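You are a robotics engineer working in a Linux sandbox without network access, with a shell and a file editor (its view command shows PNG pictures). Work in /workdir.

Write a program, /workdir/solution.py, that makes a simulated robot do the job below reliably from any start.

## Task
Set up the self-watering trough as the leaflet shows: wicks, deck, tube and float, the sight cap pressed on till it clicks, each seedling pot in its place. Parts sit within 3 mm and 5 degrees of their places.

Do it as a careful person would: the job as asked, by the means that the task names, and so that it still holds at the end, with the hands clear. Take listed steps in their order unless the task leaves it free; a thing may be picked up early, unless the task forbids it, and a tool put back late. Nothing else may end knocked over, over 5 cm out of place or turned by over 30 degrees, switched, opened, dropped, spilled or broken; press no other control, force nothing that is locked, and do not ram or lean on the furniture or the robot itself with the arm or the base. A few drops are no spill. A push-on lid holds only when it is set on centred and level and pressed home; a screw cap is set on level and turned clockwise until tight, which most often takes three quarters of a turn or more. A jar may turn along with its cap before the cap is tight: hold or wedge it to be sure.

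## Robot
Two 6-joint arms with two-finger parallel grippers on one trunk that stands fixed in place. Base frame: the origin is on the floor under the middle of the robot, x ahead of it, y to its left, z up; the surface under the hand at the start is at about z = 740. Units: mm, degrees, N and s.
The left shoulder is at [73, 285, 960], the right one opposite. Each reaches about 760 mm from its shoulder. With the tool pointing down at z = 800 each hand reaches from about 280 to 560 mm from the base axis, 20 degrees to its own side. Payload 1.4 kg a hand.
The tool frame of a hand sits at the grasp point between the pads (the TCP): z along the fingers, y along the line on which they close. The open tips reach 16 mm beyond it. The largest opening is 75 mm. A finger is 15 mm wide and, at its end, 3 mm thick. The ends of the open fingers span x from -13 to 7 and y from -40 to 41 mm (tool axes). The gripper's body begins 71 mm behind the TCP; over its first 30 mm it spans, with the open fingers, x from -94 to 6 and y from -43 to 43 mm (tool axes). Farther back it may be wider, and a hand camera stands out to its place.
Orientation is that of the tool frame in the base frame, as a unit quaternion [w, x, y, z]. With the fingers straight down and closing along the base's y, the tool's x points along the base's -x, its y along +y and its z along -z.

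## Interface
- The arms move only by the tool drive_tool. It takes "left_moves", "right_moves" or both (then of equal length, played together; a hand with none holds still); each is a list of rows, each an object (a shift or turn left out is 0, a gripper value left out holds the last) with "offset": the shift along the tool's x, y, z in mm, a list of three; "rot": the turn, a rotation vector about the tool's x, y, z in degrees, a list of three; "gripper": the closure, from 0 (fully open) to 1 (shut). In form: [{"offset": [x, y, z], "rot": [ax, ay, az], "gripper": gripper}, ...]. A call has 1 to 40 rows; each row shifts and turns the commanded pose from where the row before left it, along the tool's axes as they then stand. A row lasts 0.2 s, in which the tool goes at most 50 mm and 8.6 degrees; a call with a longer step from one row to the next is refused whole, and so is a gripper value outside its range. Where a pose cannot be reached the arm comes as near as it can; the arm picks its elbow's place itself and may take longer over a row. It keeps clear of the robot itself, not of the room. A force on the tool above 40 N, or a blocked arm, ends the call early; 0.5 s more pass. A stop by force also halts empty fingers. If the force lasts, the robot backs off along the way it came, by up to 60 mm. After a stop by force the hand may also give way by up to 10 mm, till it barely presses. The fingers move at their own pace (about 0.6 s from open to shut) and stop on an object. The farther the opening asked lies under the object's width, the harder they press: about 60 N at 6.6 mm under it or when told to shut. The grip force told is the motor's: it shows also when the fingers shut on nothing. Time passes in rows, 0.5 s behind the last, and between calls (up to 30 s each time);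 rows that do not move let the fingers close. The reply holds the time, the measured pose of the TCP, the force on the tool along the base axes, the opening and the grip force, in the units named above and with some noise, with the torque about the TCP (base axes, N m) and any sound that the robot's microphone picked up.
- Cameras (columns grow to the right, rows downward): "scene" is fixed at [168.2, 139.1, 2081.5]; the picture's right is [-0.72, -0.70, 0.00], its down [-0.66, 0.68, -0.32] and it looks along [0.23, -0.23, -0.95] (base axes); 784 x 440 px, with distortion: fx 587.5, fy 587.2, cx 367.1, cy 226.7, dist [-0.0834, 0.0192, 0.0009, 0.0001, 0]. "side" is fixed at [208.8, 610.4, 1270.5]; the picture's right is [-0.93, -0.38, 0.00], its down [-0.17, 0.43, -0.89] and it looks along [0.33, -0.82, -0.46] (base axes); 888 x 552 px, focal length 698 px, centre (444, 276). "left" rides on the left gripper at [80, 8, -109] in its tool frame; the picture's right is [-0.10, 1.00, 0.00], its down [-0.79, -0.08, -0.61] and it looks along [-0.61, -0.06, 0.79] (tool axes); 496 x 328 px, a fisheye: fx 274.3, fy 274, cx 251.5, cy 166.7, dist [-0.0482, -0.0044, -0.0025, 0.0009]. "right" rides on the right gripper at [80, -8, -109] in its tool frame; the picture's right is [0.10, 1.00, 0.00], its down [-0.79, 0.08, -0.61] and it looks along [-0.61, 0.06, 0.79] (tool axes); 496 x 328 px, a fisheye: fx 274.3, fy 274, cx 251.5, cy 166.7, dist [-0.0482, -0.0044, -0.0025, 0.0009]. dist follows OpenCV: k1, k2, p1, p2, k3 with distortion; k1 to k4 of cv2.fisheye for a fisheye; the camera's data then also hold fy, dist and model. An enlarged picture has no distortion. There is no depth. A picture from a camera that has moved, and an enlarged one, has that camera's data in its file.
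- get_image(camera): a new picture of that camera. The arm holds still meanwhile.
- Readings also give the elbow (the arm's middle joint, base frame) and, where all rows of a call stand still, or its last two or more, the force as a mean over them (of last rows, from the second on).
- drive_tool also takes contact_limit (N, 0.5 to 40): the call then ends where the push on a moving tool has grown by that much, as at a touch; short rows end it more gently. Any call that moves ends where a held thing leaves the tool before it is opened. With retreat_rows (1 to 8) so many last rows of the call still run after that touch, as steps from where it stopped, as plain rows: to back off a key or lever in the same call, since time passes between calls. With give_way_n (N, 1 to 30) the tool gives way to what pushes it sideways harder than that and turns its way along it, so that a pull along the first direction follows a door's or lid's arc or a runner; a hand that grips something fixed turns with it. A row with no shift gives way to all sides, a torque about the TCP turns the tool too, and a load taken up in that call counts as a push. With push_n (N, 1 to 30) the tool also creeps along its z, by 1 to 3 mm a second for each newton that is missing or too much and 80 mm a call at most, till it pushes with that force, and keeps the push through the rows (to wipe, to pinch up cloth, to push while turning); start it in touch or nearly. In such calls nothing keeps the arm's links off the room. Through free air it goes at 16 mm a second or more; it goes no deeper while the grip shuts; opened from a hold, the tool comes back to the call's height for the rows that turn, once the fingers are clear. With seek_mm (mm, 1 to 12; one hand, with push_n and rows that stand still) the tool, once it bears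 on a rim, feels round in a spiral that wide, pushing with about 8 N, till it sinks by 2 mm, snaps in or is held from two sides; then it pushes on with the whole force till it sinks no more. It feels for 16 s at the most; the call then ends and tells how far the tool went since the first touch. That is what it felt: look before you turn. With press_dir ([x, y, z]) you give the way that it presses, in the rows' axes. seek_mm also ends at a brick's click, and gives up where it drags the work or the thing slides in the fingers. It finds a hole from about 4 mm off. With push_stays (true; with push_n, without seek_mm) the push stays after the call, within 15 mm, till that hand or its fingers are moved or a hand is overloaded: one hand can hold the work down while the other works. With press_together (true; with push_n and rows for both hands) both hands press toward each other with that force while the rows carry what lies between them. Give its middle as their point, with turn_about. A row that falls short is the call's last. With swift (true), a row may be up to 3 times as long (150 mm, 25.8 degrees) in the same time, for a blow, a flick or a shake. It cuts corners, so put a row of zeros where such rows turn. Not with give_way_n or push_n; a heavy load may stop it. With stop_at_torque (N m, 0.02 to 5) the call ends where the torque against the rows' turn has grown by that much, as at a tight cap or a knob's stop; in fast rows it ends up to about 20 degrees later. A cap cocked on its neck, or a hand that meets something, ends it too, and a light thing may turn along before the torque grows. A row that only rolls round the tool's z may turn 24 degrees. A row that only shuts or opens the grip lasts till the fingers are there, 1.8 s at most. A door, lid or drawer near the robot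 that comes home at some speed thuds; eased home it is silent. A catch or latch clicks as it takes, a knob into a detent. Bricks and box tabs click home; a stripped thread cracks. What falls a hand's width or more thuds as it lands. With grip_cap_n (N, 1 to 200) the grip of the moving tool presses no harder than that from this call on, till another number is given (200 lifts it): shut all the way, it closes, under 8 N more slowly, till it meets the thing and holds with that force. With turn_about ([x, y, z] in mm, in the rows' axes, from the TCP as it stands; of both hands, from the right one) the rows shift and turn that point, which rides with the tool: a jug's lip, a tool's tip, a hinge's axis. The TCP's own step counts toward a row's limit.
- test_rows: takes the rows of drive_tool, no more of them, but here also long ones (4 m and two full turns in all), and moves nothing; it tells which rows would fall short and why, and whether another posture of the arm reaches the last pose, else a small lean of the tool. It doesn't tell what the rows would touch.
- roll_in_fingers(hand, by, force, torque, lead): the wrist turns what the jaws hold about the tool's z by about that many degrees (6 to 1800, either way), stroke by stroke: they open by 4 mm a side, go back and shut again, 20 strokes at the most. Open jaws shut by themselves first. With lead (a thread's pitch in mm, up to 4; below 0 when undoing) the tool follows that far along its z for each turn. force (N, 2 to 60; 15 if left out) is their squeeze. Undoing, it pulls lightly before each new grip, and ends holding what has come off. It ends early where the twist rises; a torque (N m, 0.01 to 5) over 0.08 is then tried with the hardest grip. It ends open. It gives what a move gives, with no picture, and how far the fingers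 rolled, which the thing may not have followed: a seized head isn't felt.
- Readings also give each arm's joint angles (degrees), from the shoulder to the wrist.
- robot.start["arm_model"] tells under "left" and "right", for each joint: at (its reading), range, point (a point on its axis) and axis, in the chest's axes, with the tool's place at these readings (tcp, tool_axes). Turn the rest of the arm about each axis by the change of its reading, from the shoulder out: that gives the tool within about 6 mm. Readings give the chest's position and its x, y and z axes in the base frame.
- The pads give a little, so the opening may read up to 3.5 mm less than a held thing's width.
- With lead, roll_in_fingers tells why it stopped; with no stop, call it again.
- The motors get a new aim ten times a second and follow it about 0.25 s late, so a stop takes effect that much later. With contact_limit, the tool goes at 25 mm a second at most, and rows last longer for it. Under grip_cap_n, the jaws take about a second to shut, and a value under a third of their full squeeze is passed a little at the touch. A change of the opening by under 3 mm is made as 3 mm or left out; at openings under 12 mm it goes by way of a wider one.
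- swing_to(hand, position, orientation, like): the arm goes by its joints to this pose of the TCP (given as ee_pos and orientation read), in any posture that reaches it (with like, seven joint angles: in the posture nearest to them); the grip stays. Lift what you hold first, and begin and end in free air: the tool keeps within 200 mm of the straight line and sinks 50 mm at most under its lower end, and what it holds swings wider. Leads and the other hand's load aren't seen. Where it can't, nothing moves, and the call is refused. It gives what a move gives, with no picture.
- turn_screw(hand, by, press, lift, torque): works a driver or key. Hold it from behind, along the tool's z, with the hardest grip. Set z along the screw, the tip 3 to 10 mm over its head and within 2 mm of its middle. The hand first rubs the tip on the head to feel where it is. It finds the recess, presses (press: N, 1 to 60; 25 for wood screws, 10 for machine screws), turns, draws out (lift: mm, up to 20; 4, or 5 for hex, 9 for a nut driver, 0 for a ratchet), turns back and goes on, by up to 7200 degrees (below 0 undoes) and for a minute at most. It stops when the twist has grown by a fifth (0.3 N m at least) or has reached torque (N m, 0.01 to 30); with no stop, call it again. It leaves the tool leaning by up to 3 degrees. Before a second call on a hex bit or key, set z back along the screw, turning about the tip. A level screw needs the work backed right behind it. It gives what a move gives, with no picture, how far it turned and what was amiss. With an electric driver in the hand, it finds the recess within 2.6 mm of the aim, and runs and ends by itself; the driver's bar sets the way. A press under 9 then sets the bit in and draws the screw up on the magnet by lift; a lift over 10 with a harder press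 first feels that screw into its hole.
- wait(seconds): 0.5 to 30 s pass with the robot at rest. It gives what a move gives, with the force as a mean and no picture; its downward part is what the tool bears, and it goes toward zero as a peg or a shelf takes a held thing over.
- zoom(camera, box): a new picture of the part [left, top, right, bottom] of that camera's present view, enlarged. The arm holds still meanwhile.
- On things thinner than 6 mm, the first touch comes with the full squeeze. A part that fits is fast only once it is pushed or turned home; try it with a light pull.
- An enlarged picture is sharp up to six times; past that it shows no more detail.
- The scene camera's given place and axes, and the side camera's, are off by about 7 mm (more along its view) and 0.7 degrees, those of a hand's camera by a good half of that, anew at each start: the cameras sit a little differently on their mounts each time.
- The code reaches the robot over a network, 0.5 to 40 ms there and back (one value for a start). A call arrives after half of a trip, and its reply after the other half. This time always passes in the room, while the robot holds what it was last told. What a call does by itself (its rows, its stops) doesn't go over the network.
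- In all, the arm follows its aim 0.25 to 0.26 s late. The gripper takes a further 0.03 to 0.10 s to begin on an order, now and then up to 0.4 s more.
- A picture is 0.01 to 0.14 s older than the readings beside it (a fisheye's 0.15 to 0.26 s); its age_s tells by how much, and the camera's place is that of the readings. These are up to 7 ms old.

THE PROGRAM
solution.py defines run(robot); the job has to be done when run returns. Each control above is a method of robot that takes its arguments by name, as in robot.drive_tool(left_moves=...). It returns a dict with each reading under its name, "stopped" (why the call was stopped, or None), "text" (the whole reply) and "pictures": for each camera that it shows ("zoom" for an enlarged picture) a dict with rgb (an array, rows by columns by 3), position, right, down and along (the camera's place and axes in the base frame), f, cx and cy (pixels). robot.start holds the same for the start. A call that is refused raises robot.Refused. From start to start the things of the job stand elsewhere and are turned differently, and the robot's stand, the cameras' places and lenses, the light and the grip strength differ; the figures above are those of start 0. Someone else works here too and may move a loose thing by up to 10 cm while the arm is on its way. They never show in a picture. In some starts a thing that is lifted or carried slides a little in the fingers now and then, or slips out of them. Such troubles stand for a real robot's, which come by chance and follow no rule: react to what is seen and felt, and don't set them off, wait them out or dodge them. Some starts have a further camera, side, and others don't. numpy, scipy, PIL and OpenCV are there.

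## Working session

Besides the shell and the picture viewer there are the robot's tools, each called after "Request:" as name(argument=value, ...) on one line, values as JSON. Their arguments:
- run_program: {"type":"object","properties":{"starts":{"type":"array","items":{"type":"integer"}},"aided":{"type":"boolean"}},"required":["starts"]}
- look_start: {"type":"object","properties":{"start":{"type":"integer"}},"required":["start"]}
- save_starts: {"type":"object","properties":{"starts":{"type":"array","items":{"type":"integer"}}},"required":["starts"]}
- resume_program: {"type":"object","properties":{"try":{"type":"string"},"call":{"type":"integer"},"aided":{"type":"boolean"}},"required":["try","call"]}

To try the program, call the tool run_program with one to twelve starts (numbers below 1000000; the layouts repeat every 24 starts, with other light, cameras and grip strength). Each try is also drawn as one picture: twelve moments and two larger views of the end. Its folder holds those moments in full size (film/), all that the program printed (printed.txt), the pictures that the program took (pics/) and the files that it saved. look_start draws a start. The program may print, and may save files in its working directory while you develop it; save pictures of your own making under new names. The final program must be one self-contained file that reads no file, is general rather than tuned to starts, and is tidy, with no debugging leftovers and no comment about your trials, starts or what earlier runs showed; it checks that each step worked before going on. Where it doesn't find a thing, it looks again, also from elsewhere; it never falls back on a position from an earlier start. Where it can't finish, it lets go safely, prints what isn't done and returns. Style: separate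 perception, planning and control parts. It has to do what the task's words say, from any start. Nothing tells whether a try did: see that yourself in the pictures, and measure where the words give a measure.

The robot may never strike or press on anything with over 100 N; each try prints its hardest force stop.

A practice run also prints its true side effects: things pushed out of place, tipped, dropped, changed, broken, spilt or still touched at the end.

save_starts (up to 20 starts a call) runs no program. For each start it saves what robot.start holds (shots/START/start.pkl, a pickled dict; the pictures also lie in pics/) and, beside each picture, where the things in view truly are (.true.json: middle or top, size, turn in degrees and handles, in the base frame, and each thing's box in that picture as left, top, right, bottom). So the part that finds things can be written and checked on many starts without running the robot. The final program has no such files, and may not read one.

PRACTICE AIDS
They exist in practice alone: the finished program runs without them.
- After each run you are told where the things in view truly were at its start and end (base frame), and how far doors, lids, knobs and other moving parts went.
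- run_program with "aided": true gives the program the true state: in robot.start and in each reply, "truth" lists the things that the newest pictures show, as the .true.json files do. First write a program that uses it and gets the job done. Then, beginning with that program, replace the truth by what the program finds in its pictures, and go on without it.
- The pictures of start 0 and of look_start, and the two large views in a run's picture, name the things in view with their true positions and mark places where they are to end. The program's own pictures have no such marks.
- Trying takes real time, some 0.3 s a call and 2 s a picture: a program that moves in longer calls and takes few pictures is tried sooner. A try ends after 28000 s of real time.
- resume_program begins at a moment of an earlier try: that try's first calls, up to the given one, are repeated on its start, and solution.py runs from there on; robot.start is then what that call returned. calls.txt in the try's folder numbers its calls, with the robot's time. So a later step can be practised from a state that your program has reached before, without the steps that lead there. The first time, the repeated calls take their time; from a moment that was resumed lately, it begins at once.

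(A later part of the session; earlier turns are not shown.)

```bash
cd /workdir; f=runs/042_start614947/out.txt; grep -n "!!\|survey c\|search c\|^sight\|^approach\|END" $f | cut -c1-200; grep -n "sight cap" $f | grep " m" | cut -c1-180
```

```text
7:   survey c14 -> None []
8:sight [c14 104s] trough
13:approach [c18 145s] wick right az 10 tilt 45 at [ 447. -259.  775.] -> az 10 tilt 45 at [ 680. -229.  791.] seat
56:approach [c49 224s] wick right az -0 tilt 45 at [ 547. -254.  775.] -> az 10 tilt 45 at [ 680. -226.  791.] seat
90:approach [c73 299s] wick right az 10 tilt 45 at [578.  46. 778.] -> az 20 tilt 45 at [661. -92. 791.] seat
97:sight [c75 306s] wick
155:!! Trouble: the arm can't bring the wick to its place as it is held
158:   survey c107 -> None []
166:approach [c115 411s] wick right az 10 tilt 50 at [ 594. -201.  777.] -> az 10 tilt 50 at [666. -89. 793.] seat
208:approach [c151 491s] deck left az -86 tilt 22 at [566. 171. 766.] -> az 30 tilt 22 at [549. 148. 765.] stop
209:sight [c151 491s] deck
233:approach [c177 561s] deck right az 30 tilt 50 at [547. 147. 762.] -> az 7 tilt 50 at [ 666. -134.  812.] seat
266:approach [c206 642s] tube left az -30 tilt 55 at [509.  38. 804.] -> az -30 tilt 55 at [656. -30. 816.] seat
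273:!! Trouble: the tube isn't where it was
276:   survey c216 -> None []
277:approach [c216 675s] tube left az -30 tilt 55 at [507.  40. 804.] -> az -30 tilt 55 at [656. -30. 816.] seat
282:!! Trouble: the trough may have been moved
285:   survey c224 -> None []
286:approach [c224 697s] tube left az -30 tilt 55 at [508.  39. 804.] -> az -30 tilt 55 at [656. -30. 816.] seat
358:approach [c278 855s] float left az -49 tilt 70 at [ 438. -122.  824.] -> az -30 tilt 71 at [653. -30. 838.] seat
390:approach [c302 921s] sight cap right az -79 tilt 40 at [ 625. -497.  763.] -> az 60 tilt 40 at [422. 167. 763.] stop
393:sight [c306 938s] sight cap
398:!! Trouble: the sight cap isn't where it was
401:   survey c315 -> None []
402:approach [c315 972s] sight cap right az -76 tilt 15 at [ 447. -542.  765.] -> az -60 tilt 15 at [ 524. -170.  765.] stop
408:!! Trouble: the sight cap isn't where it was
411:   survey c325 -> None []
412:approach [c325 1010s] sight cap right az -70 tilt 13 at [ 443. -543.  767.] -> az -60 tilt 15 at [ 524. -170.  765.] stop
418:!! Trouble: the sight cap isn't where it was
421:   survey c335 -> None []
422:approach [c335 1037s] sight cap right az -67 tilt 13 at [ 441. -543.  768.] -> az -60 tilt 15 at [ 524. -170.  765.] stop
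426:sight [c338 1047s] sight cap
433:!! Trouble: the sight cap isn't where it was
436:   survey c347 -> None []
437:approach [c347 1078s] sight cap right az 14 tilt 30 at [ 443. -549.  764.] -> az 30 tilt -6 at [ 428. -274.  765.] stop
441:sight [c350 1094s] sight cap
448:!! Trouble: the sight cap isn't where it was
451:   survey c359 -> None []
452:approach [c359 1125s] sight cap right az -69 tilt 15 at [ 454. -638.  765.] -> az -60 tilt 15 at [ 524. -170.  765.] stop
457:!! Trouble: the sight cap isn't where it was
460:   survey c369 -> None []
461:approach [c369 1165s] sight cap right az -65 tilt 26 at [ 455. -646.  764.] -> az 30 tilt 30 at [420.  71. 764.] stop
464:sight [c372 1176s] sight cap
469:!! Trouble: the sight cap isn't where it was
472:   survey c381 -> None []
473:approach [c381 1205s] sight cap right az -69 tilt 30 at [ 454. -638.  764.] -> az 30 tilt 30 at [420.  71. 764.] stop
476:sight [c384 1225s] sight cap
481:!! Trouble: the sight cap isn't where it was
482:!! Not done: sight cap, yellow pot, pink pot, blue pot
483:END 389 1239 s, cpu 164 MB 492
392:  m126 c306 sight cap/loose False n115 found 0.37 score 0.24 sur 16 d [-6.    6.79 -2.71] lean 7.5 at [ 638. -529.  755.]
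395:  m127 c308 sight cap/loose False n123 found 0.27 score 0.17 sur 22 d [-4.98 -8.3   0.  ] lean 16.2 at [ 638. -529.  755.]
397:  m128 c310 sight cap/loose False n163 found 0.18 score 0.12 sur 13 d [-7.3  19.94 -0.32] lean 3.7 at [ 638. -529.  755.]
404:  m129 c318 sight cap/loose True n117 found 0.43 score 0.26 sur 8 d [-6.59  1.21  1.62] lean 5.7 at [ 453. -570.  756.]
407:  m131 c320 sight cap/loose False n116 found 0.26 score 0.18 sur 2 d [-3.25 -1.07 -0.43] lean 0.4 at [ 453. -571.  756.]
414:  m132 c328 sight cap/loose True n117 found 0.41 score 0.24 sur 6 d [-2.64  1.03  0.54] lean 3.8 at [ 452. -571.  757.]
417:  m134 c330 sight cap/loose False n117 found 0.26 score 0.18 sur 2 d [-3.12 -0.61  0.25] lean 0.4 at [ 453. -571.  757.]
424:  m135 c338 sight cap/loose False n117 found 0.38 score 0.24 sur 4 d [-2.43  1.7   1.38] lean 2.5 at [ 453. -571.  757.]
428:  m137 c340 sight cap/loose False n123 found 0.32 score 0.20 sur 0 d [-0.5  -0.04  0.71] lean 0.7 at [ 453. -572.  757.]
432:  m140 c342 sight cap/loose False n121 found 0.27 score 0.17 sur 25 d [ 0.49 -0.44 -0.23] lean 8.6 at [ 453. -571.  757.]
439:  m141 c350 sight cap/loose False n117 found 0.32 score 0.20 sur 103 d [-5.07  3.93  3.81] lean 34.5 at [ 453. -572.  755.]
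443:  m143 c352 sight cap/loose False n123 found 0.26 score 0.16 sur 4 d [-3.48  2.77  1.8 ] lean 4.5 at [ 453. -572.  755.]
447:  m146 c354 sight cap/loose False n119 found 0.22 score 0.13 sur 4 d [ 1.08 -0.92 -0.24] lean 7.8 at [ 453. -572.  755.]
454:  m147 c362 sight cap/loose True n113 found 0.42 score 0.28 sur 15 d [ 6.08 -7.4  -5.22] lean 5.6 at [ 468. -675.  753.]
456:  m148 c364 sight cap/loose False n113 found 0.25 score 0.17 sur 2 d [ 3.73 -0.38  0.25] lean 0.7 at [ 468. -675.  753.]
463:  m149 c372 sight cap/loose False n111 found 0.26 score 0.15 sur 2 d [-3.06  1.43  2.62] lean 0.5 at [ 468. -675.  753.]
466:  m150 c374 sight cap/loose False n123 found 0.40 score 0.27 sur 7 d [ 4.9  10.31 -0.43] lean 0.5 at [ 468. -675.  753.]
468:  m151 c376 sight cap/loose False n123 found 0.27 score 0.14 sur 22 d [ 5.92 20.09 -1.67] lean 2.9 at [ 468. -675.  753.]
475:  m152 c384 sight cap/loose False n115 found 0.24 score 0.11 sur 15 d [ -8.02   8.87 -10.17] lean 1.1 at [ 466. -669.  755.]
478:  m153 c386 sight cap/loose False n117 found 0.38 score 0.27 sur 5 d [2.8  7.29 1.56] lean 6.1 at [ 466. -669.  755.]
480:  m154 c388 sight cap/loose False n123 found 0.26 score 0.16 sur 13 d [-0.01  1.08 -0.54] lean 7.3 at [ 466. -669.  755.]
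```

```bash
cd /workdir; ls runs/042_start614947/ | head -30; ls runs/042_start614947/pics | head -30; cat dev/ck.py; cat dev/sv5.py; cat dev/svall.sh; cat dev/lib.py | head -40
```

```text
calls.txt
ck10
ck101
ck115
ck126
ck151
ck168
ck177
ck18
ck190
ck206
ck211
ck219
ck238
ck278
ck289
ck29
ck302
ck310
ck320
ck330
ck342
ck354
ck364
ck376
ck49
ck58
ck73
ck91
drive.pkl
000_left.json
000_left.png
000_right.json
000_right.png
000_scene.json
000_scene.png
000_side.json
000_side.png
002_zoom.json
002_zoom.png
004_zoom.json
004_zoom.png
008_zoom.json
008_zoom.png
010_zoom.json
010_zoom.png
013_zoom.json
013_zoom.png
014_zoom.json
014_zoom.png
015_zoom.json
015_zoom.png
016_zoom.json
016_zoom.png
020_zoom.json
020_zoom.png
021_zoom.json
021_zoom.png
024_zoom.json
024_zoom.png
from vm import *
import io,zlib
_CLS={c.__name__:c for c in list(globals().values()) if isinstance(c,type)}
class Refused(Exception): pass
class _Un(pickle.Unpickler):
    def persistent_load(s,p):
        if p[0]=='field': return np.frombuffer(p[1],np.uint8).reshape(p[2]).astype(np.float32)
        if p[0]=='refused': return Refused
        if p[0]=='view':
            v=View.__new__(View); v.f,v.centre,v.told,v.size=p[1:]; return v
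        if p[0]=='pic': return np.zeros(p[1],np.uint8)
        return {'kind':lambda:KINDS[p[1]],'rob':lambda:None,'cls':lambda:_CLS[p[1]],'none':lambda:None}[p[0]]()
def load(run,n): return _Un(io.BytesIO(zlib.decompress(open(rundir(run)+f'/ck{n}','rb').read()))).load()[0]
if __name__=='__main__':
    job=load(sys.argv[1],sys.argv[2])
    for t in job.bench.things: print(t.kind.name,t.state,t.middle,t.pose[:3,2],round(heading(t.pose[:3,0])),t.sighted,t.refuted)
from vm import *
from common import truth
from sv import truth_pose
import time
KN={'watering trough':TROUGH,'trough leaflet':LEAFLET,'pot deck':DECK,'parts block':BLOCK,'level float':FLOAT,'pink seedling pot':POTS['pink'],'yellow seedling pot':POTS['yellow'],'blue seedling pot':POTS['blue'],'level tube':TUBE,'clay wick':WICK,'sight cap':CAP}
def tiles_of(run):
    files=sorted(glob.glob(rundir(run)+'/pics/*_zoom.png'),key=lambda f:int(os.path.basename(f).split('_')[0])); out=[]
    for f in files:
        j=json.load(open(f[:-4]+'.json'))
        if j['position'][2]>1500: j['rgb']=cv2.imread(f)[:,:,::-1].copy(); out.append(View(j))
        elif out: break
    return out
def setup(run):
    s=int(rundir(run).split('start')[-1]); st=pickle.load(open(f'/workdir/shots/{s%24}/start.pkl','rb')); arms=[]
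    for side in('left','right'):
        a=Arm(st['arm_model'][side],np.array(st['chest position'])); T,p,_=a.chain(np.array([80*np.sign(a.base[1]),-5,95,75,0,0.])); arms.append(np.vstack([p[:5],T[:3,3]]))
    return plan_view(tiles_of(run)),arms,truth(s%24)
if __name__=='__main__':
  for run in sys.argv[1:]:
    t0=time.time(); v,arms,tr=setup(run); B=Bench(); eye=Node(B.belief,None,v.told,variances((7,7,12),0.7))
    S=B.survey(eye,v,arms); C=Clutter(S); out=[]; d0=np.zeros(3)
    for t in B.things:
        Ts=[truth_pose(x) for x in tr if KN.get(x['name']) is t.kind]
        if t.state=='lost': out.append(t.kind.name+' LOST'); continue
        if not Ts or t.kind is LEAFLET: continue
        T=min(Ts,key=lambda T:np.linalg.norm((T-t.pose)[:3,3])); d=(t.pose-T)[:3,3]
        if t.kind is TROUGH: d0=d; out.append(f'off {d0.round()}')
        a=angle_between(T[:3,2],t.pose[:3,2]) if t.kind.round else angle_between(T[:3,0],t.pose[:3,0])
        if t.kind is BLOCK: a=min(a,180-a)
        if np.linalg.norm(d-d0)>9 or a>5: out.append(f'{t.kind.name} {(d-d0).round()} {a:.0f}')
    print(run,'; '.join(out),f'[{time.time()-t0:.0f}]',flush=True)
    im=v.rgb[:,:,::-1].copy(); uu,vv=np.meshgrid(np.arange(v.size[0]),np.arange(v.size[1])); 
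    X=np.stack([CORNER[0]+uu*PIXEL,CORNER[1]-vv*PIXEL,0*uu+TABLE+30],-1); m=(C.distance(X.reshape(-1,3))==0).reshape(uu.shape)
    im[m]=im[m]//2+np.array([0,0,120],np.uint8); m=~C.on_table(X)&~m; im[m]=im[m]//2+np.array([120,0,0],np.uint8)
    for t in B.standing():
        cv2.polylines(im,[cv2.convexHull(np.rint(S.pixels(apply(t.pose,t.kind.corners()))).astype(np.int32))],True,(0,255,255),1)
    cv2.imwrite(f'/tmp/sv{run}.png',im)
#!/bin/bash
cd /workdir/dev; printf '%s\n' "$@" | OMP_NUM_THREADS=1 xargs -P2 -n1 python3 sv5.py
import glob,os,sys,pickle,json
_src=''.join(open(f).read() for f in sorted(glob.glob('/workdir/src/*.py')))
open('/tmp/whole.py','w').write(_src)
exec(compile(_src,'/tmp/whole.py','exec'))
np.set_printoptions(precision=2,suppress=True,linewidth=200)
def draw(view,items,scale=1,screens=(),gain=1.0):
    im=np.clip(view.rgb[:,:,::-1]*float(gain),0,255).astype(np.uint8)
    im=cv2.resize(im,None,fx=scale,fy=scale,interpolation=cv2.INTER_CUBIC)
    for shape,T,col in items:
        s=Samples(view,shape,T,screens)
        for p in s.pixels: cv2.circle(im,tuple(np.round(((p+0.5)*scale-0.5)*16).astype(int)),12,col,-1,cv2.LINE_AA,4)
    return im
def grid(ims,n,out='/workdir/v/a.png'):
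    h=max(i.shape[0] for i in ims); w=max(i.shape[1] for i in ims)
    ims=[cv2.copyMakeBorder(i,0,h-i.shape[0],0,w-i.shape[1],0) for i in ims]
    while len(ims)%n: ims.append(np.zeros((h,w,3),np.uint8))
    cv2.imwrite(out,np.vstack([np.hstack(ims[i:i+n]) for i in range(0,len(ims),n)]))
def q2R(q): return Rotation.from_quat([q[1],q[2],q[3],q[0]]).as_matrix()
def adj(T):
    R,t=T[:3,:3],T[:3,3]; K=np.array([[0,-t[2],t[1]],[t[2],0,-t[0]],[-t[1],t[0],0]])
    return np.block([[R,K@R],[np.zeros((3,3)),R]])
```

```bash
cd /workdir/dev; grep -n "screen\b" vm.py common.py sv.py | head; python3 sv5.py 042_start614947; cat > /tmp/c.py <<'EOF'
import sys; sys.path.insert(0,'/workdir/dev')
from sv5 import *
v,arms,tr=setup('042_start614947')
im=v.rgb[:,:,::-1].copy(); ov=cv2.imread('/tmp/sv042_start614947.png')
a=im[560:860,130:430]; b=ov[560:860,130:430]
cv2.imwrite('/workdir/v/a.png',np.hstack([cv2.resize(x,None,fx=2,fy=2,interpolation=cv2.INTER_CUBIC) for x in (a,b)]))
cv2.imwrite('/workdir/v/b.png',cv2.resize(np.rot90(ov),None,fx=0.8,fy=0.8,interpolation=cv2.INTER_AREA))
EOF
python3 /tmp/c.py
```

```text
vm.py:13:def scr(m): return [(hand_shape(round(m['gap']*2)/2) if n=='hand' else KINDS[n].screen,p,g) for n,p,g in m['screens']]
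042_start614947 off [-8.  2.  0.]; sight cap [ 275. -466.   -1.] 49 [39]
```

View /workdir/v/a.png

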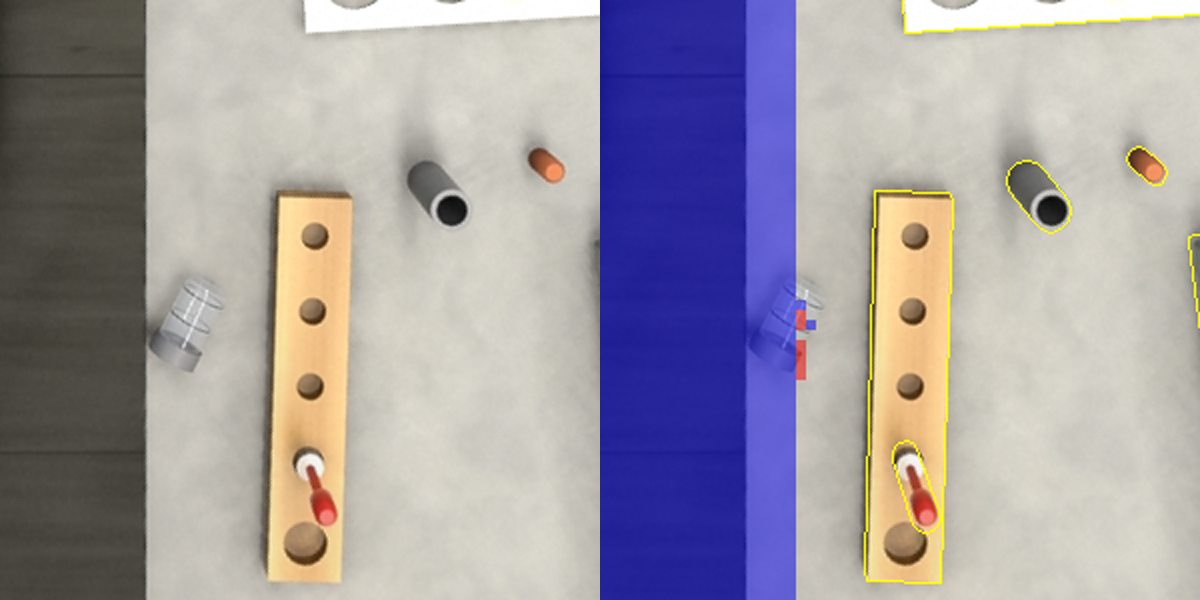

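View /workdir/v/b.png

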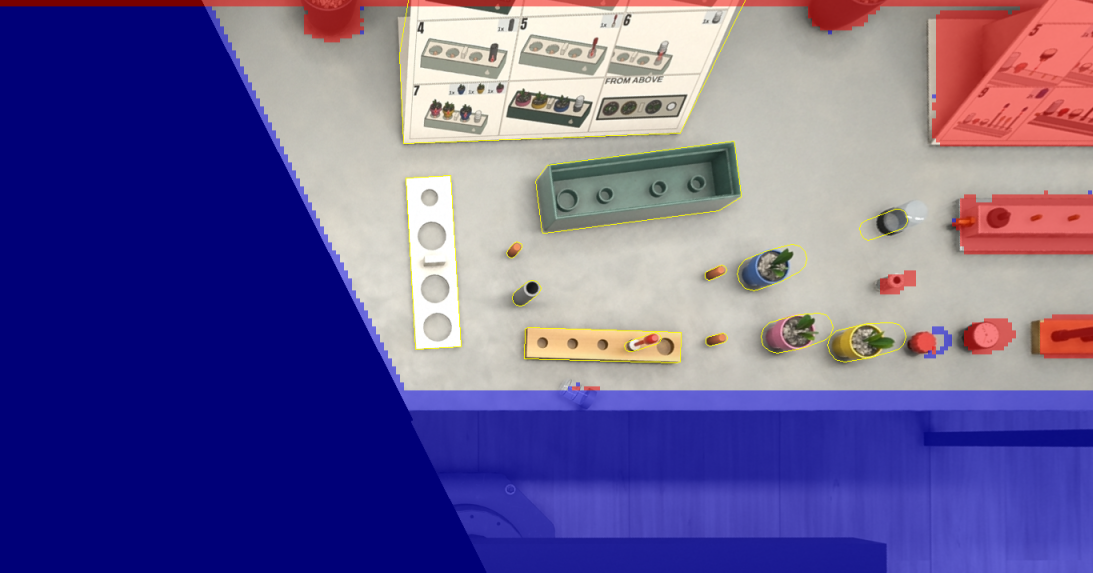

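```bash
cd /workdir/dev; sed -i 's/KINDS\[n\].screen/KINDS[n].shape/' vm.py; cat > /tmp/c.py <<'EOF'
import sys; sys.path.insert(0,'/workdir/dev')
from sv5 import *
v,arms,tr=setup('042_start614947')
B=Bench(); eye=Node(B.belief,None,v.told,variances((7,7,12),0.7))
oc=Survey.candidates
def cand(self,kind,poses,near,within):
    r=oc(self,kind,poses,near,within)
    if kind is CAP:
        for f in r: p=self.eye@f.pose; print(apply(p,CAP.shape.centre).round(),round(f.score,2),round(f.found,2),round(self.alone(kind,p),2))
        T=[truth_pose(x) for x in tr if x['name']=='sight cap'][0]; T=shifted(T,np.array([-8,2,0]))
        f=self.fit(kind,T,level_variances(T,(6,6,8),(1,1,6))); p=self.eye@f.pose; print('true',apply(p,CAP.shape.centre).round(),f.score,f.found,self.alone(kind,p))
        mask=opened(self.unexplained,2); small=opened(mask & ~opened(mask, kind.radius + 25), 2)
        inside = apply(p, np.outer((0.1, 0.3, 0.6, 0.9), UP * 50)); outside=ring_points(50,0,n=12)+inside.mean(0)
        print(lookup(mask,self.pixels(inside)),lookup(mask,self.pixels(outside)).mean(),lookup(self.bare,self.pixels(outside)).mean(),lookup(small,self.pixels(inside)))
        cv2.imwrite('/workdir/v/a.png',np.hstack([(x[560:860,130:430]*255).astype(np.uint8) for x in (self.bare,mask,small)]))
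    return r
Survey.candidates=cand
S=B.survey(eye,v,arms)
EOF
python3 /tmp/c.py; grep -h " m[0-9]* c[0-9]* sight cap/loose" ../runs/03[5-9]*/out.txt ../runs/04*/out.txt | awk '{print $5,$8}' | sort | uniq -c | awk '{printf "%s:%s×%s ",$2,$3,$1}'
```

```text
[368. -49. 758.] 0.3 0.65 0.33
[ 436. -555.  754.] 0.28 0.45 0.83
[ 443. -567.  738.] 0.27 0.44 0.92
[ 413. -152.  754.] 0.26 0.37 0.5
[ 622. -513.  753.] 0.26 0.44 1.0
[ 435. -543.  768.] 0.26 0.45 0.83
[ 413. -140.  757.] 0.25 0.33 0.5
[ 414. -125.  755.] 0.25 0.36 0.42
[ 447. -575.  757.] 0.23 0.36 0.83
[ 448. -650.  754.] 0.23 0.32 1.0
[ 412. -164.  761.] 0.22 0.34 0.67
[ 631. -531.  759.] 0.22 0.35 1.0
[ 635. -528.  758.] 0.21 0.29 1.0
[ 621. -533.  758.] 0.2 0.29 1.0
[ 619. -646.  754.] 0.2 0.29 0.42
[ 618. -636.  756.] 0.2 0.34 0.58
[ 451. -633.  771.] 0.2 0.3 1.0
[ 455. -660.  755.] 0.2 0.31 1.0
[ 450. -575.  754.] 0.19 0.31 0.83
[ 438. -582.  759.] 0.18 0.25 0.75
[321. 168. 751.] 0.17 0.23 0.33
[ 636. -629.  756.] 0.17 0.26 0.58
[ 734. -605.  756.] 0.17 0.26 0.58
[ 463. -656.  754.] 0.17 0.24 1.0
[ 644. -652.  754.] 0.16 0.27 0.5
[ 602. -636.  753.] 0.16 0.27 0.58
[ 642. -638.  756.] 0.15 0.25 0.58
[ 631. -500.  754.] 0.15 0.22 0.92
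[ 751. -610.  756.] 0.14 0.25 0.5
[ 451. -668.  756.] 0.14 0.21 0.92
[ 448. -652.  754.] 0.14 0.21 1.0
[ 458. -664.  758.] 0.13 0.2 0.83
[ 638. -523.  752.] 0.12 0.21 1.0
[807. 423. 748.] 0.12 0.15 0.58
[822. 430. 744.] 0.12 0.15 0.58
[ 620. -641.  756.] 0.11 0.18 0.5
[855. 447. 749.] 0.11 0.15 0.58
[841. 440. 749.] 0.11 0.14 0.58
[ 533. -523.  757.] 0.11 0.2 1.0
[391. -45. 763.] 0.11 0.18 0.42
[ 537. -538.  753.] 0.11 0.2 1.0
[319. 177. 747.] 0.1 0.14 0.25
[628. 332. 748.] 0.09 0.13 0.58
[642. 339. 750.] 0.09 0.13 0.58
[324. 175. 756.] 0.08 0.1 0.33
[ 403. -474.  757.] 0.07 0.14 0.67
[506.  25. 754.] 0.07 0.11 0.83
[ 418. -474.  758.] 0.06 0.12 0.5
[368. -47. 758.] 0.15 0.28 0.33
[ 447. -571.  761.] 0.21 0.36 0.83
true [368. -49. 759.] 0.3261018498899123 0.6546762589928058 0.3333333333333333
[ True  True  True  True] 0.5833333333333334 0.3333333333333333 [ True  True  True  True]
False:0.00×1 False:0.03×1 False:0.11×1 False:0.18×1 False:0.22×1 False:0.24×1 False:0.25×1 False:0.26×5 False:0.27×3 False:0.32×2 False:0.35×1 False:0.37×1 False:0.38×2 False:0.40×1 True:0.41×1 True:0.42×1 True:0.43×1 True:0.46×1 True:0.59×1 True:0.61×1 True:0.66×1 True:0.69×1 True:0.73×2 True:0.74×4 True:0.75×3 True:0.76×1 True:0.77×2 True:0.78×10 True:0.79×9 True:0.80×7 True:0.81×8 True:0.82×5 True:0.83×2 True:0.84×5 True:0.85×11 True:0.86×9 True:0.87×14 True:0.88×12 True:0.89×15 True:0.90×11 True:0.91×19 True:0.92×12 True:0.93×11 True:0.94×10 True:0.95×10 True:0.96×4 True:0.97×5 True:0.98×6 True:1.00×1 
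```

```bash
cd /workdir/dev; cat > sv6.py <<'EOF'
from sv5 import *
for run in sys.argv[1:]:
    try: v,arms,tr=setup(run)
    except Exception as e: print(run,'skip',e); continue
    B=Bench(); eye=Node(B.belief,None,v.told,variances((7,7,12),0.7)); rows=[]
    oc=Survey.candidates
    def cand(self,kind,poses,near,within):
        r=oc(self,kind,poses,near,within)
        if kind.round and B.trough.state=='loose':
            d0=(B.trough.pose-[truth_pose(x) for x in tr if x['name']=='watering trough'][0])[:3,3]
            Ts=[truth_pose(x) for x in tr if KN.get(x['name']) is kind]
            for f in r:
                p=self.eye@f.pose; m=apply(p,kind.shape.centre)
                T=min(Ts,key=lambda T:np.linalg.norm(apply(T,kind.shape.centre)+d0-m))
                rows.append(dict(kind=kind.name,lying=p[2,2]<0.7,m=m,miss=np.linalg.norm((apply(T,kind.shape.centre)+d0-m)[:2]),ang=angle_between(T[:3,2],p[:3,2]),
                    score=f.score,found=f.found,seen=f.seen,count=f.count,alone=self.alone(kind,p),far=np.linalg.norm(p[:2,3]-near[:2])/620,pose=p,eye=self.eye,
                    ok=B.fits_with([t for t in B.things if t.kind is kind][-1],p)))
        return r
    Survey.candidates=cand
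    S=B.survey(eye,v,arms); Survey.candidates=oc
    pickle.dump(rows,open(f'/workdir/cache/cand_{run}.pkl','wb')); cv2.imwrite(f'/workdir/cache/plan_{run}.png',v.rgb[:,:,::-1]); print(run,len(rows),flush=True)
EOF
ls ../runs | awk -F_start '$1>="020"' | sort -t_ -k2,2 -u | wc -l; ls ../runs | awk -F_start '$1>="020" && $1!="038" && $1!="039"' | sort -r | sort -t_ -k2,2 -u -s > /tmp/runs.txt; tr '\n' ' ' < /tmp/runs.txt; (cat /tmp/runs.txt | OMP_NUM_THREADS=1 xargs -P2 -n1 python3 sv6.py > /tmp/sv6.log 2>&1 &) ; sleep 1
python3 - <<'EOF'
import glob,re,collections
first=collections.defaultdict(list); later=collections.defaultdict(list)
for f in glob.glob('/workdir/runs/03[3-7]*/out.txt')+glob.glob('/workdir/runs/04*/out.txt'):
    ctx=''
    for l in open(f):
        if l[0]!=' ': ctx=l.split()[0] if l.split() else ''
        m=re.match(r'  m\d+ c(\d+) (.*?)/(\w+) (\w+) n(\d+) found ([\d.]+) score ([-\d.]+)',l)
        if m and m[3]=='loose' and m[4]=='True': first[m[2]].append((float(m[6]),f.split('/')[-2][:15],m[1],m[5]))
for k,v in first.items():
    v.sort(); print(k,len(v),'<.5',sum(x[0]<.5 for x in v),'<.55',sum(x[0]<.55 for x in v),'<.6',sum(x[0]<.6 for x in v),v[:4])
EOF
```

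```text
87
025_start1 024_start10 026_start100 026_start101 026_start102 026_start103 026_start104 026_start105 026_start106 026_start107 024_start11 025_start12 025_start13 027_start14 027_start15 027_start16 041_start162789 029_start17 027_start18 040_start180464 027_start19 024_start2 027_start20 028_start21 029_start22 029_start23 042_start23020 029_start24 040_start249099 034_start25 034_start26 029_start27 034_start28 042_start288783 029_start29 023_start3 029_start30 034_start31 034_start32 034_start33 029_start34 042_start343281 034_start35 034_start36 035_start37 035_start38 034_start39 041_start390232 040_start394104 041_start394583 025_start4 035_start40 037_start404167 035_start42 035_start43 042_start441998 035_start45 032_start48 037_start48005 031_start49 033_start50 031_start51 036_start52 037_start566316 036_start57 040_start587170 036_start59 041_start601289 042_start614947 036_start62 036_start63 042_start644363 036_start67 024_start7 037_start734766 040_start740173 024_start8 037_start836084 040_start83954 041_start857658 024_start9 041_start905134 026_start96 026_start97 026_start98 037_start982129 026_start99 trough 876 <.5 0 <.55 1 <.6 3 [(0.51, '042_start23020', '131', '168'), (0.59, '036_start67', '74', '215'), (0.59, '041_start905134', '90', '90'), (0.6, '042_start441998', '139', '191')]
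pink pot 271 <.5 0 <.55 0 <.6 0 [(0.64, '036_start63', '236', '42'), (0.64, '040_start394104', '151', '61'), (0.67, '041_start601289', '331', '155'), (0.68, '040_start394104', '234', '146')]
wick 513 <.5 1 <.55 2 <.6 3 [(0.42, '034_start45', '195', '24'), (0.5, '034_start45', '192', '24'), (0.58, '034_start45', '213', '19'), (0.62, '036_start59', '45', '29')]
parts block 329 <.5 0 <.55 0 <.6 0 [(0.71, '034_start45', '211', '17'), (0.78, '037_start734766', '66', '54'), (0.85, '037_start836084', '79', '27'), (0.86, '040_start394104', '71', '51')]
yellow pot 189 <.5 0 <.55 0 <.6 1 [(0.58, '036_start52', '164', '19'), (0.65, '034_start28', '239', '150'), (0.68, '037_start48005', '136', '31'), (0.69, '041_start905134', '285', '154')]
tube 180 <.5 2 <.55 3 <.6 5 [(0.41, '042_start614947', '228', '116'), (0.46, '042_start614947', '209', '117'), (0.53, '042_start614947', '219', '117'), (0.55, '040_start180464', '38', '99')]
deck 319 <.5 0 <.55 0 <.6 0 [(0.87, '040_start587170', '122', '214'), (0.88, '034_start38', '229', '112'), (0.9, '034_start38', '147', '115'), (0.9, '035_start43', '160', '140')]
float 162 <.5 0 <.55 0 <.6 0 [(0.69, '042_start614947', '282', '111'), (0.7, '036_start67', '200', '96'), (0.73, '035_start43', '259', '100'), (0.78, '036_start63', '197', '137')]
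sight cap 260 <.5 4 <.55 4 <.6 5 [(0.41, '042_start614947', '328', '117'), (0.42, '042_start614947', '362', '113'), (0.43, '042_start614947', '318', '117'), (0.46, '041_start162789', '132', '35')]
blue pot 251 <.5 1 <.55 1 <.6 3 [(0.48, '041_start601289', '273', '33'), (0.56, '040_start180464', '312', '25'), (0.57, '037_start404167', '184', '14'), (0.62, '034_start32', '274', '32')]
```

```bash
cd /workdir/dev; sed -n 266,300p ../runs/042_start614947/out.txt | cut -c1-170; python3 vm.py 042_start614947 209 211 219 228
```

```text
approach [c206 642s] tube left az -30 tilt 55 at [509.  38. 804.] -> az -30 tilt 55 at [656. -30. 816.] seat
    settle 0 left [1.56 0.38 7.42] 1.1 F [ 0.1 -0.1 -0.4]
  m79 c209 tube/loose True n117 found 0.46 score 0.30 sur 16 d [-9.79  1.54  8.04] lean 0.8 at [513.  36. 740.]
  m80 c209 parts block/loose True n24 found 1.00 score 0.62 sur 3 d [-4.06  2.08 -0.34] lean 0.4 at [442. -85. 740.]
  m- c209 deck/seated None
take [c209 657s] tube left az -30 tilt 55 at [507.  40. 804.] w 24 play 7.0
  m81 c211 tube/loose False n102 found 0.36 score 0.27 sur 2 d [ 0.33  2.35 -0.39] lean 0.6 at [514.  36. 740.]
!! Trouble: the tube isn't where it was
CHECKPOINT 211 advance
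survey [c212 669s] 
   survey c216 -> None []
approach [c216 675s] tube left az -30 tilt 55 at [507.  40. 804.] -> az -30 tilt 55 at [656. -30. 816.] seat
    settle 1 left [-0.63 -0.69 -0.24] 0.2 F [-0.6  0.7  0.2]
  m82 c219 tube/loose True n117 found 0.53 score 0.35 sur 5 d [ 3.45 -1.68 -0.89] lean 0.3 at [516.  35. 740.]
  m83 c219 deck/seated False 
  m84 c219 parts block/loose True n25 found 1.00 score 0.64 sur 3 d [ 2.43 -2.51  0.31] lean 0.1 at [443. -87. 740.]
!! Trouble: the trough may have been moved
CHECKPOINT 219 advance
survey [c220 691s] 
   survey c224 -> None []
approach [c224 697s] tube left az -30 tilt 55 at [508.  39. 804.] -> az -30 tilt 55 at [656. -30. 816.] seat
    settle 0 left [ 2.81 -0.88  6.3 ] 0.7 F [0.7 0.1 0.1]
  m85 c226 tube/loose True n117 found 0.55 score 0.36 sur 5 d [ 1.71 -2.58 -1.36] lean 0.2 at [517.  33. 740.]
  m86 c226 parts block/loose True n25 found 1.00 score 0.64 sur 2 d [ 1.98 -1.98  0.33] lean 0.1 at [444. -89. 740.]
  m87 c226 deck/seated True n21 found 0.95 score 0.81 sur 3 d [-1.93  0.11 -1.66] lean 0.3 at [ 675. -132.  790.]
take [c226 706s] tube left az -30 tilt 55 at [510.  37. 804.] w 24 play 7.0
  m88 c228 tube/loose True n116 found 0.41 score 0.31 sur 12 d [ 5.34 -4.22  0.12] lean 0.1 at [518.  33. 740.]
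    settle 1 left [0.14 0.14 1.05] 0.3 F [-1.6  2.   0.8]
    settle 2 left [-0.53  0.94 -0.81] 0.3 F [ 0.2 -0.5  0.5]
  m89 c232 tube/loose True n77 found 0.94 score 0.58 sur 60 d [ 4.47 -3.22 -4.09] lean 0.4 at [525.  29. 740.]
    settle 3 left [ 1.23 -0.31  1.65] 0.2 F [-1.3  1.3 -1.7]
    settle 1 left [ 0.56 -0.19  0.4 ] 0.3 F [-0.7  0.1 -0.4]
   take c238 -> None gap 23.1 slip [ 0.75 -0.    0.25 -0.06 -0.23 29.97]
CHECKPOINT 238 advance
    settle 0 left [1.72 2.15 2.66] 0.3 F [ 0.6 -0.9 -0.4]
```

View /workdir/v/a.png

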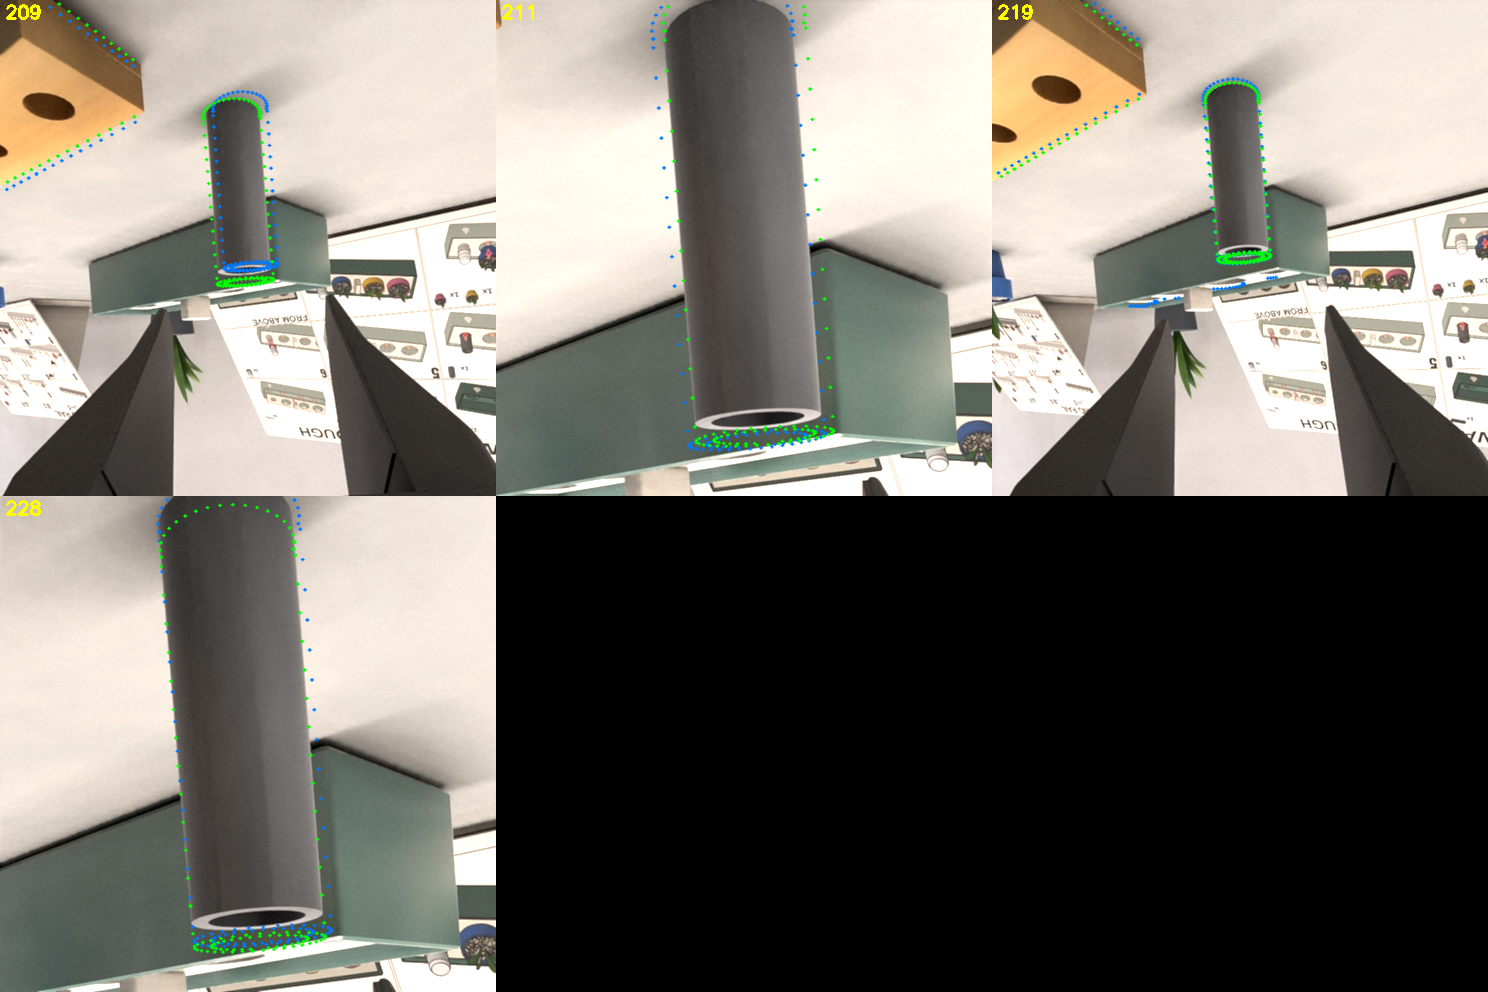

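```bash
cd /workdir/dev; cat vm.py | head -30; cat /tmp/sv6.log | wc -l
```

```text
from lib import *
def stream(p):
    f=open(p,'rb'); L=[]
    while True:
        try: L.append(pickle.load(f))
        except EOFError: return L
KINDS={k.name:k for k in (TROUGH,LEAFLET,BLOCK,WICK,DECK,TUBE,FLOAT,CAP,*POTS.values())}
def rundir(r): return sorted(glob.glob(f'/workdir/runs/{r}*'))[0]
def getview(run,call):
    d=rundir(run); calls=[int(l.split()[0]) for l in open(d+'/calls.txt') if 'zoom' in l]; files=sorted(glob.glob(d+'/pics/*_zoom.png'),key=lambda f:int(os.path.basename(f).split('_')[0]))
    if os.path.exists(d+'/zooms.txt'): calls=[int(x) for x in open(d+'/zooms.txt')]
    p=files[calls.index(call)-len(calls)][:-4]; j=json.load(open(p+'.json')); j['rgb']=cv2.imread(p+'.png')[:,:,::-1].copy(); return View(j)
def scr(m): return [(hand_shape(round(m['gap']*2)/2) if n=='hand' else KINDS[n].shape,p,g) for n,p,g in m['screens']]
def meas(run): return stream(rundir(run)+'/meas.pkl')
if __name__=='__main__':
    run=sys.argv[1]; M=meas(run); ims=[]
    for c in sys.argv[2:]:
        raw=c.endswith('r'); c=int(c.rstrip('r')); v=getview(run,c); im=draw(v,[],gain=1.4)
        for m in M:
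            if m['call']==c and not raw:
                for T,col in((m['T'],(255,120,0)),(m['fit'],(0,255,0))):
                    if T is not None:
                        for p in Samples(v,KINDS[m['kind']].shape,T,scr(m)).pixels: cv2.circle(im,tuple(np.round(p*16).astype(int)),18,col,-1,cv2.LINE_AA,4)
        cv2.putText(im,str(c),(5,18),0,0.6,(0,255,255),2); ims.append(im)
    grid(ims,min(3,len(ims)))
0
```

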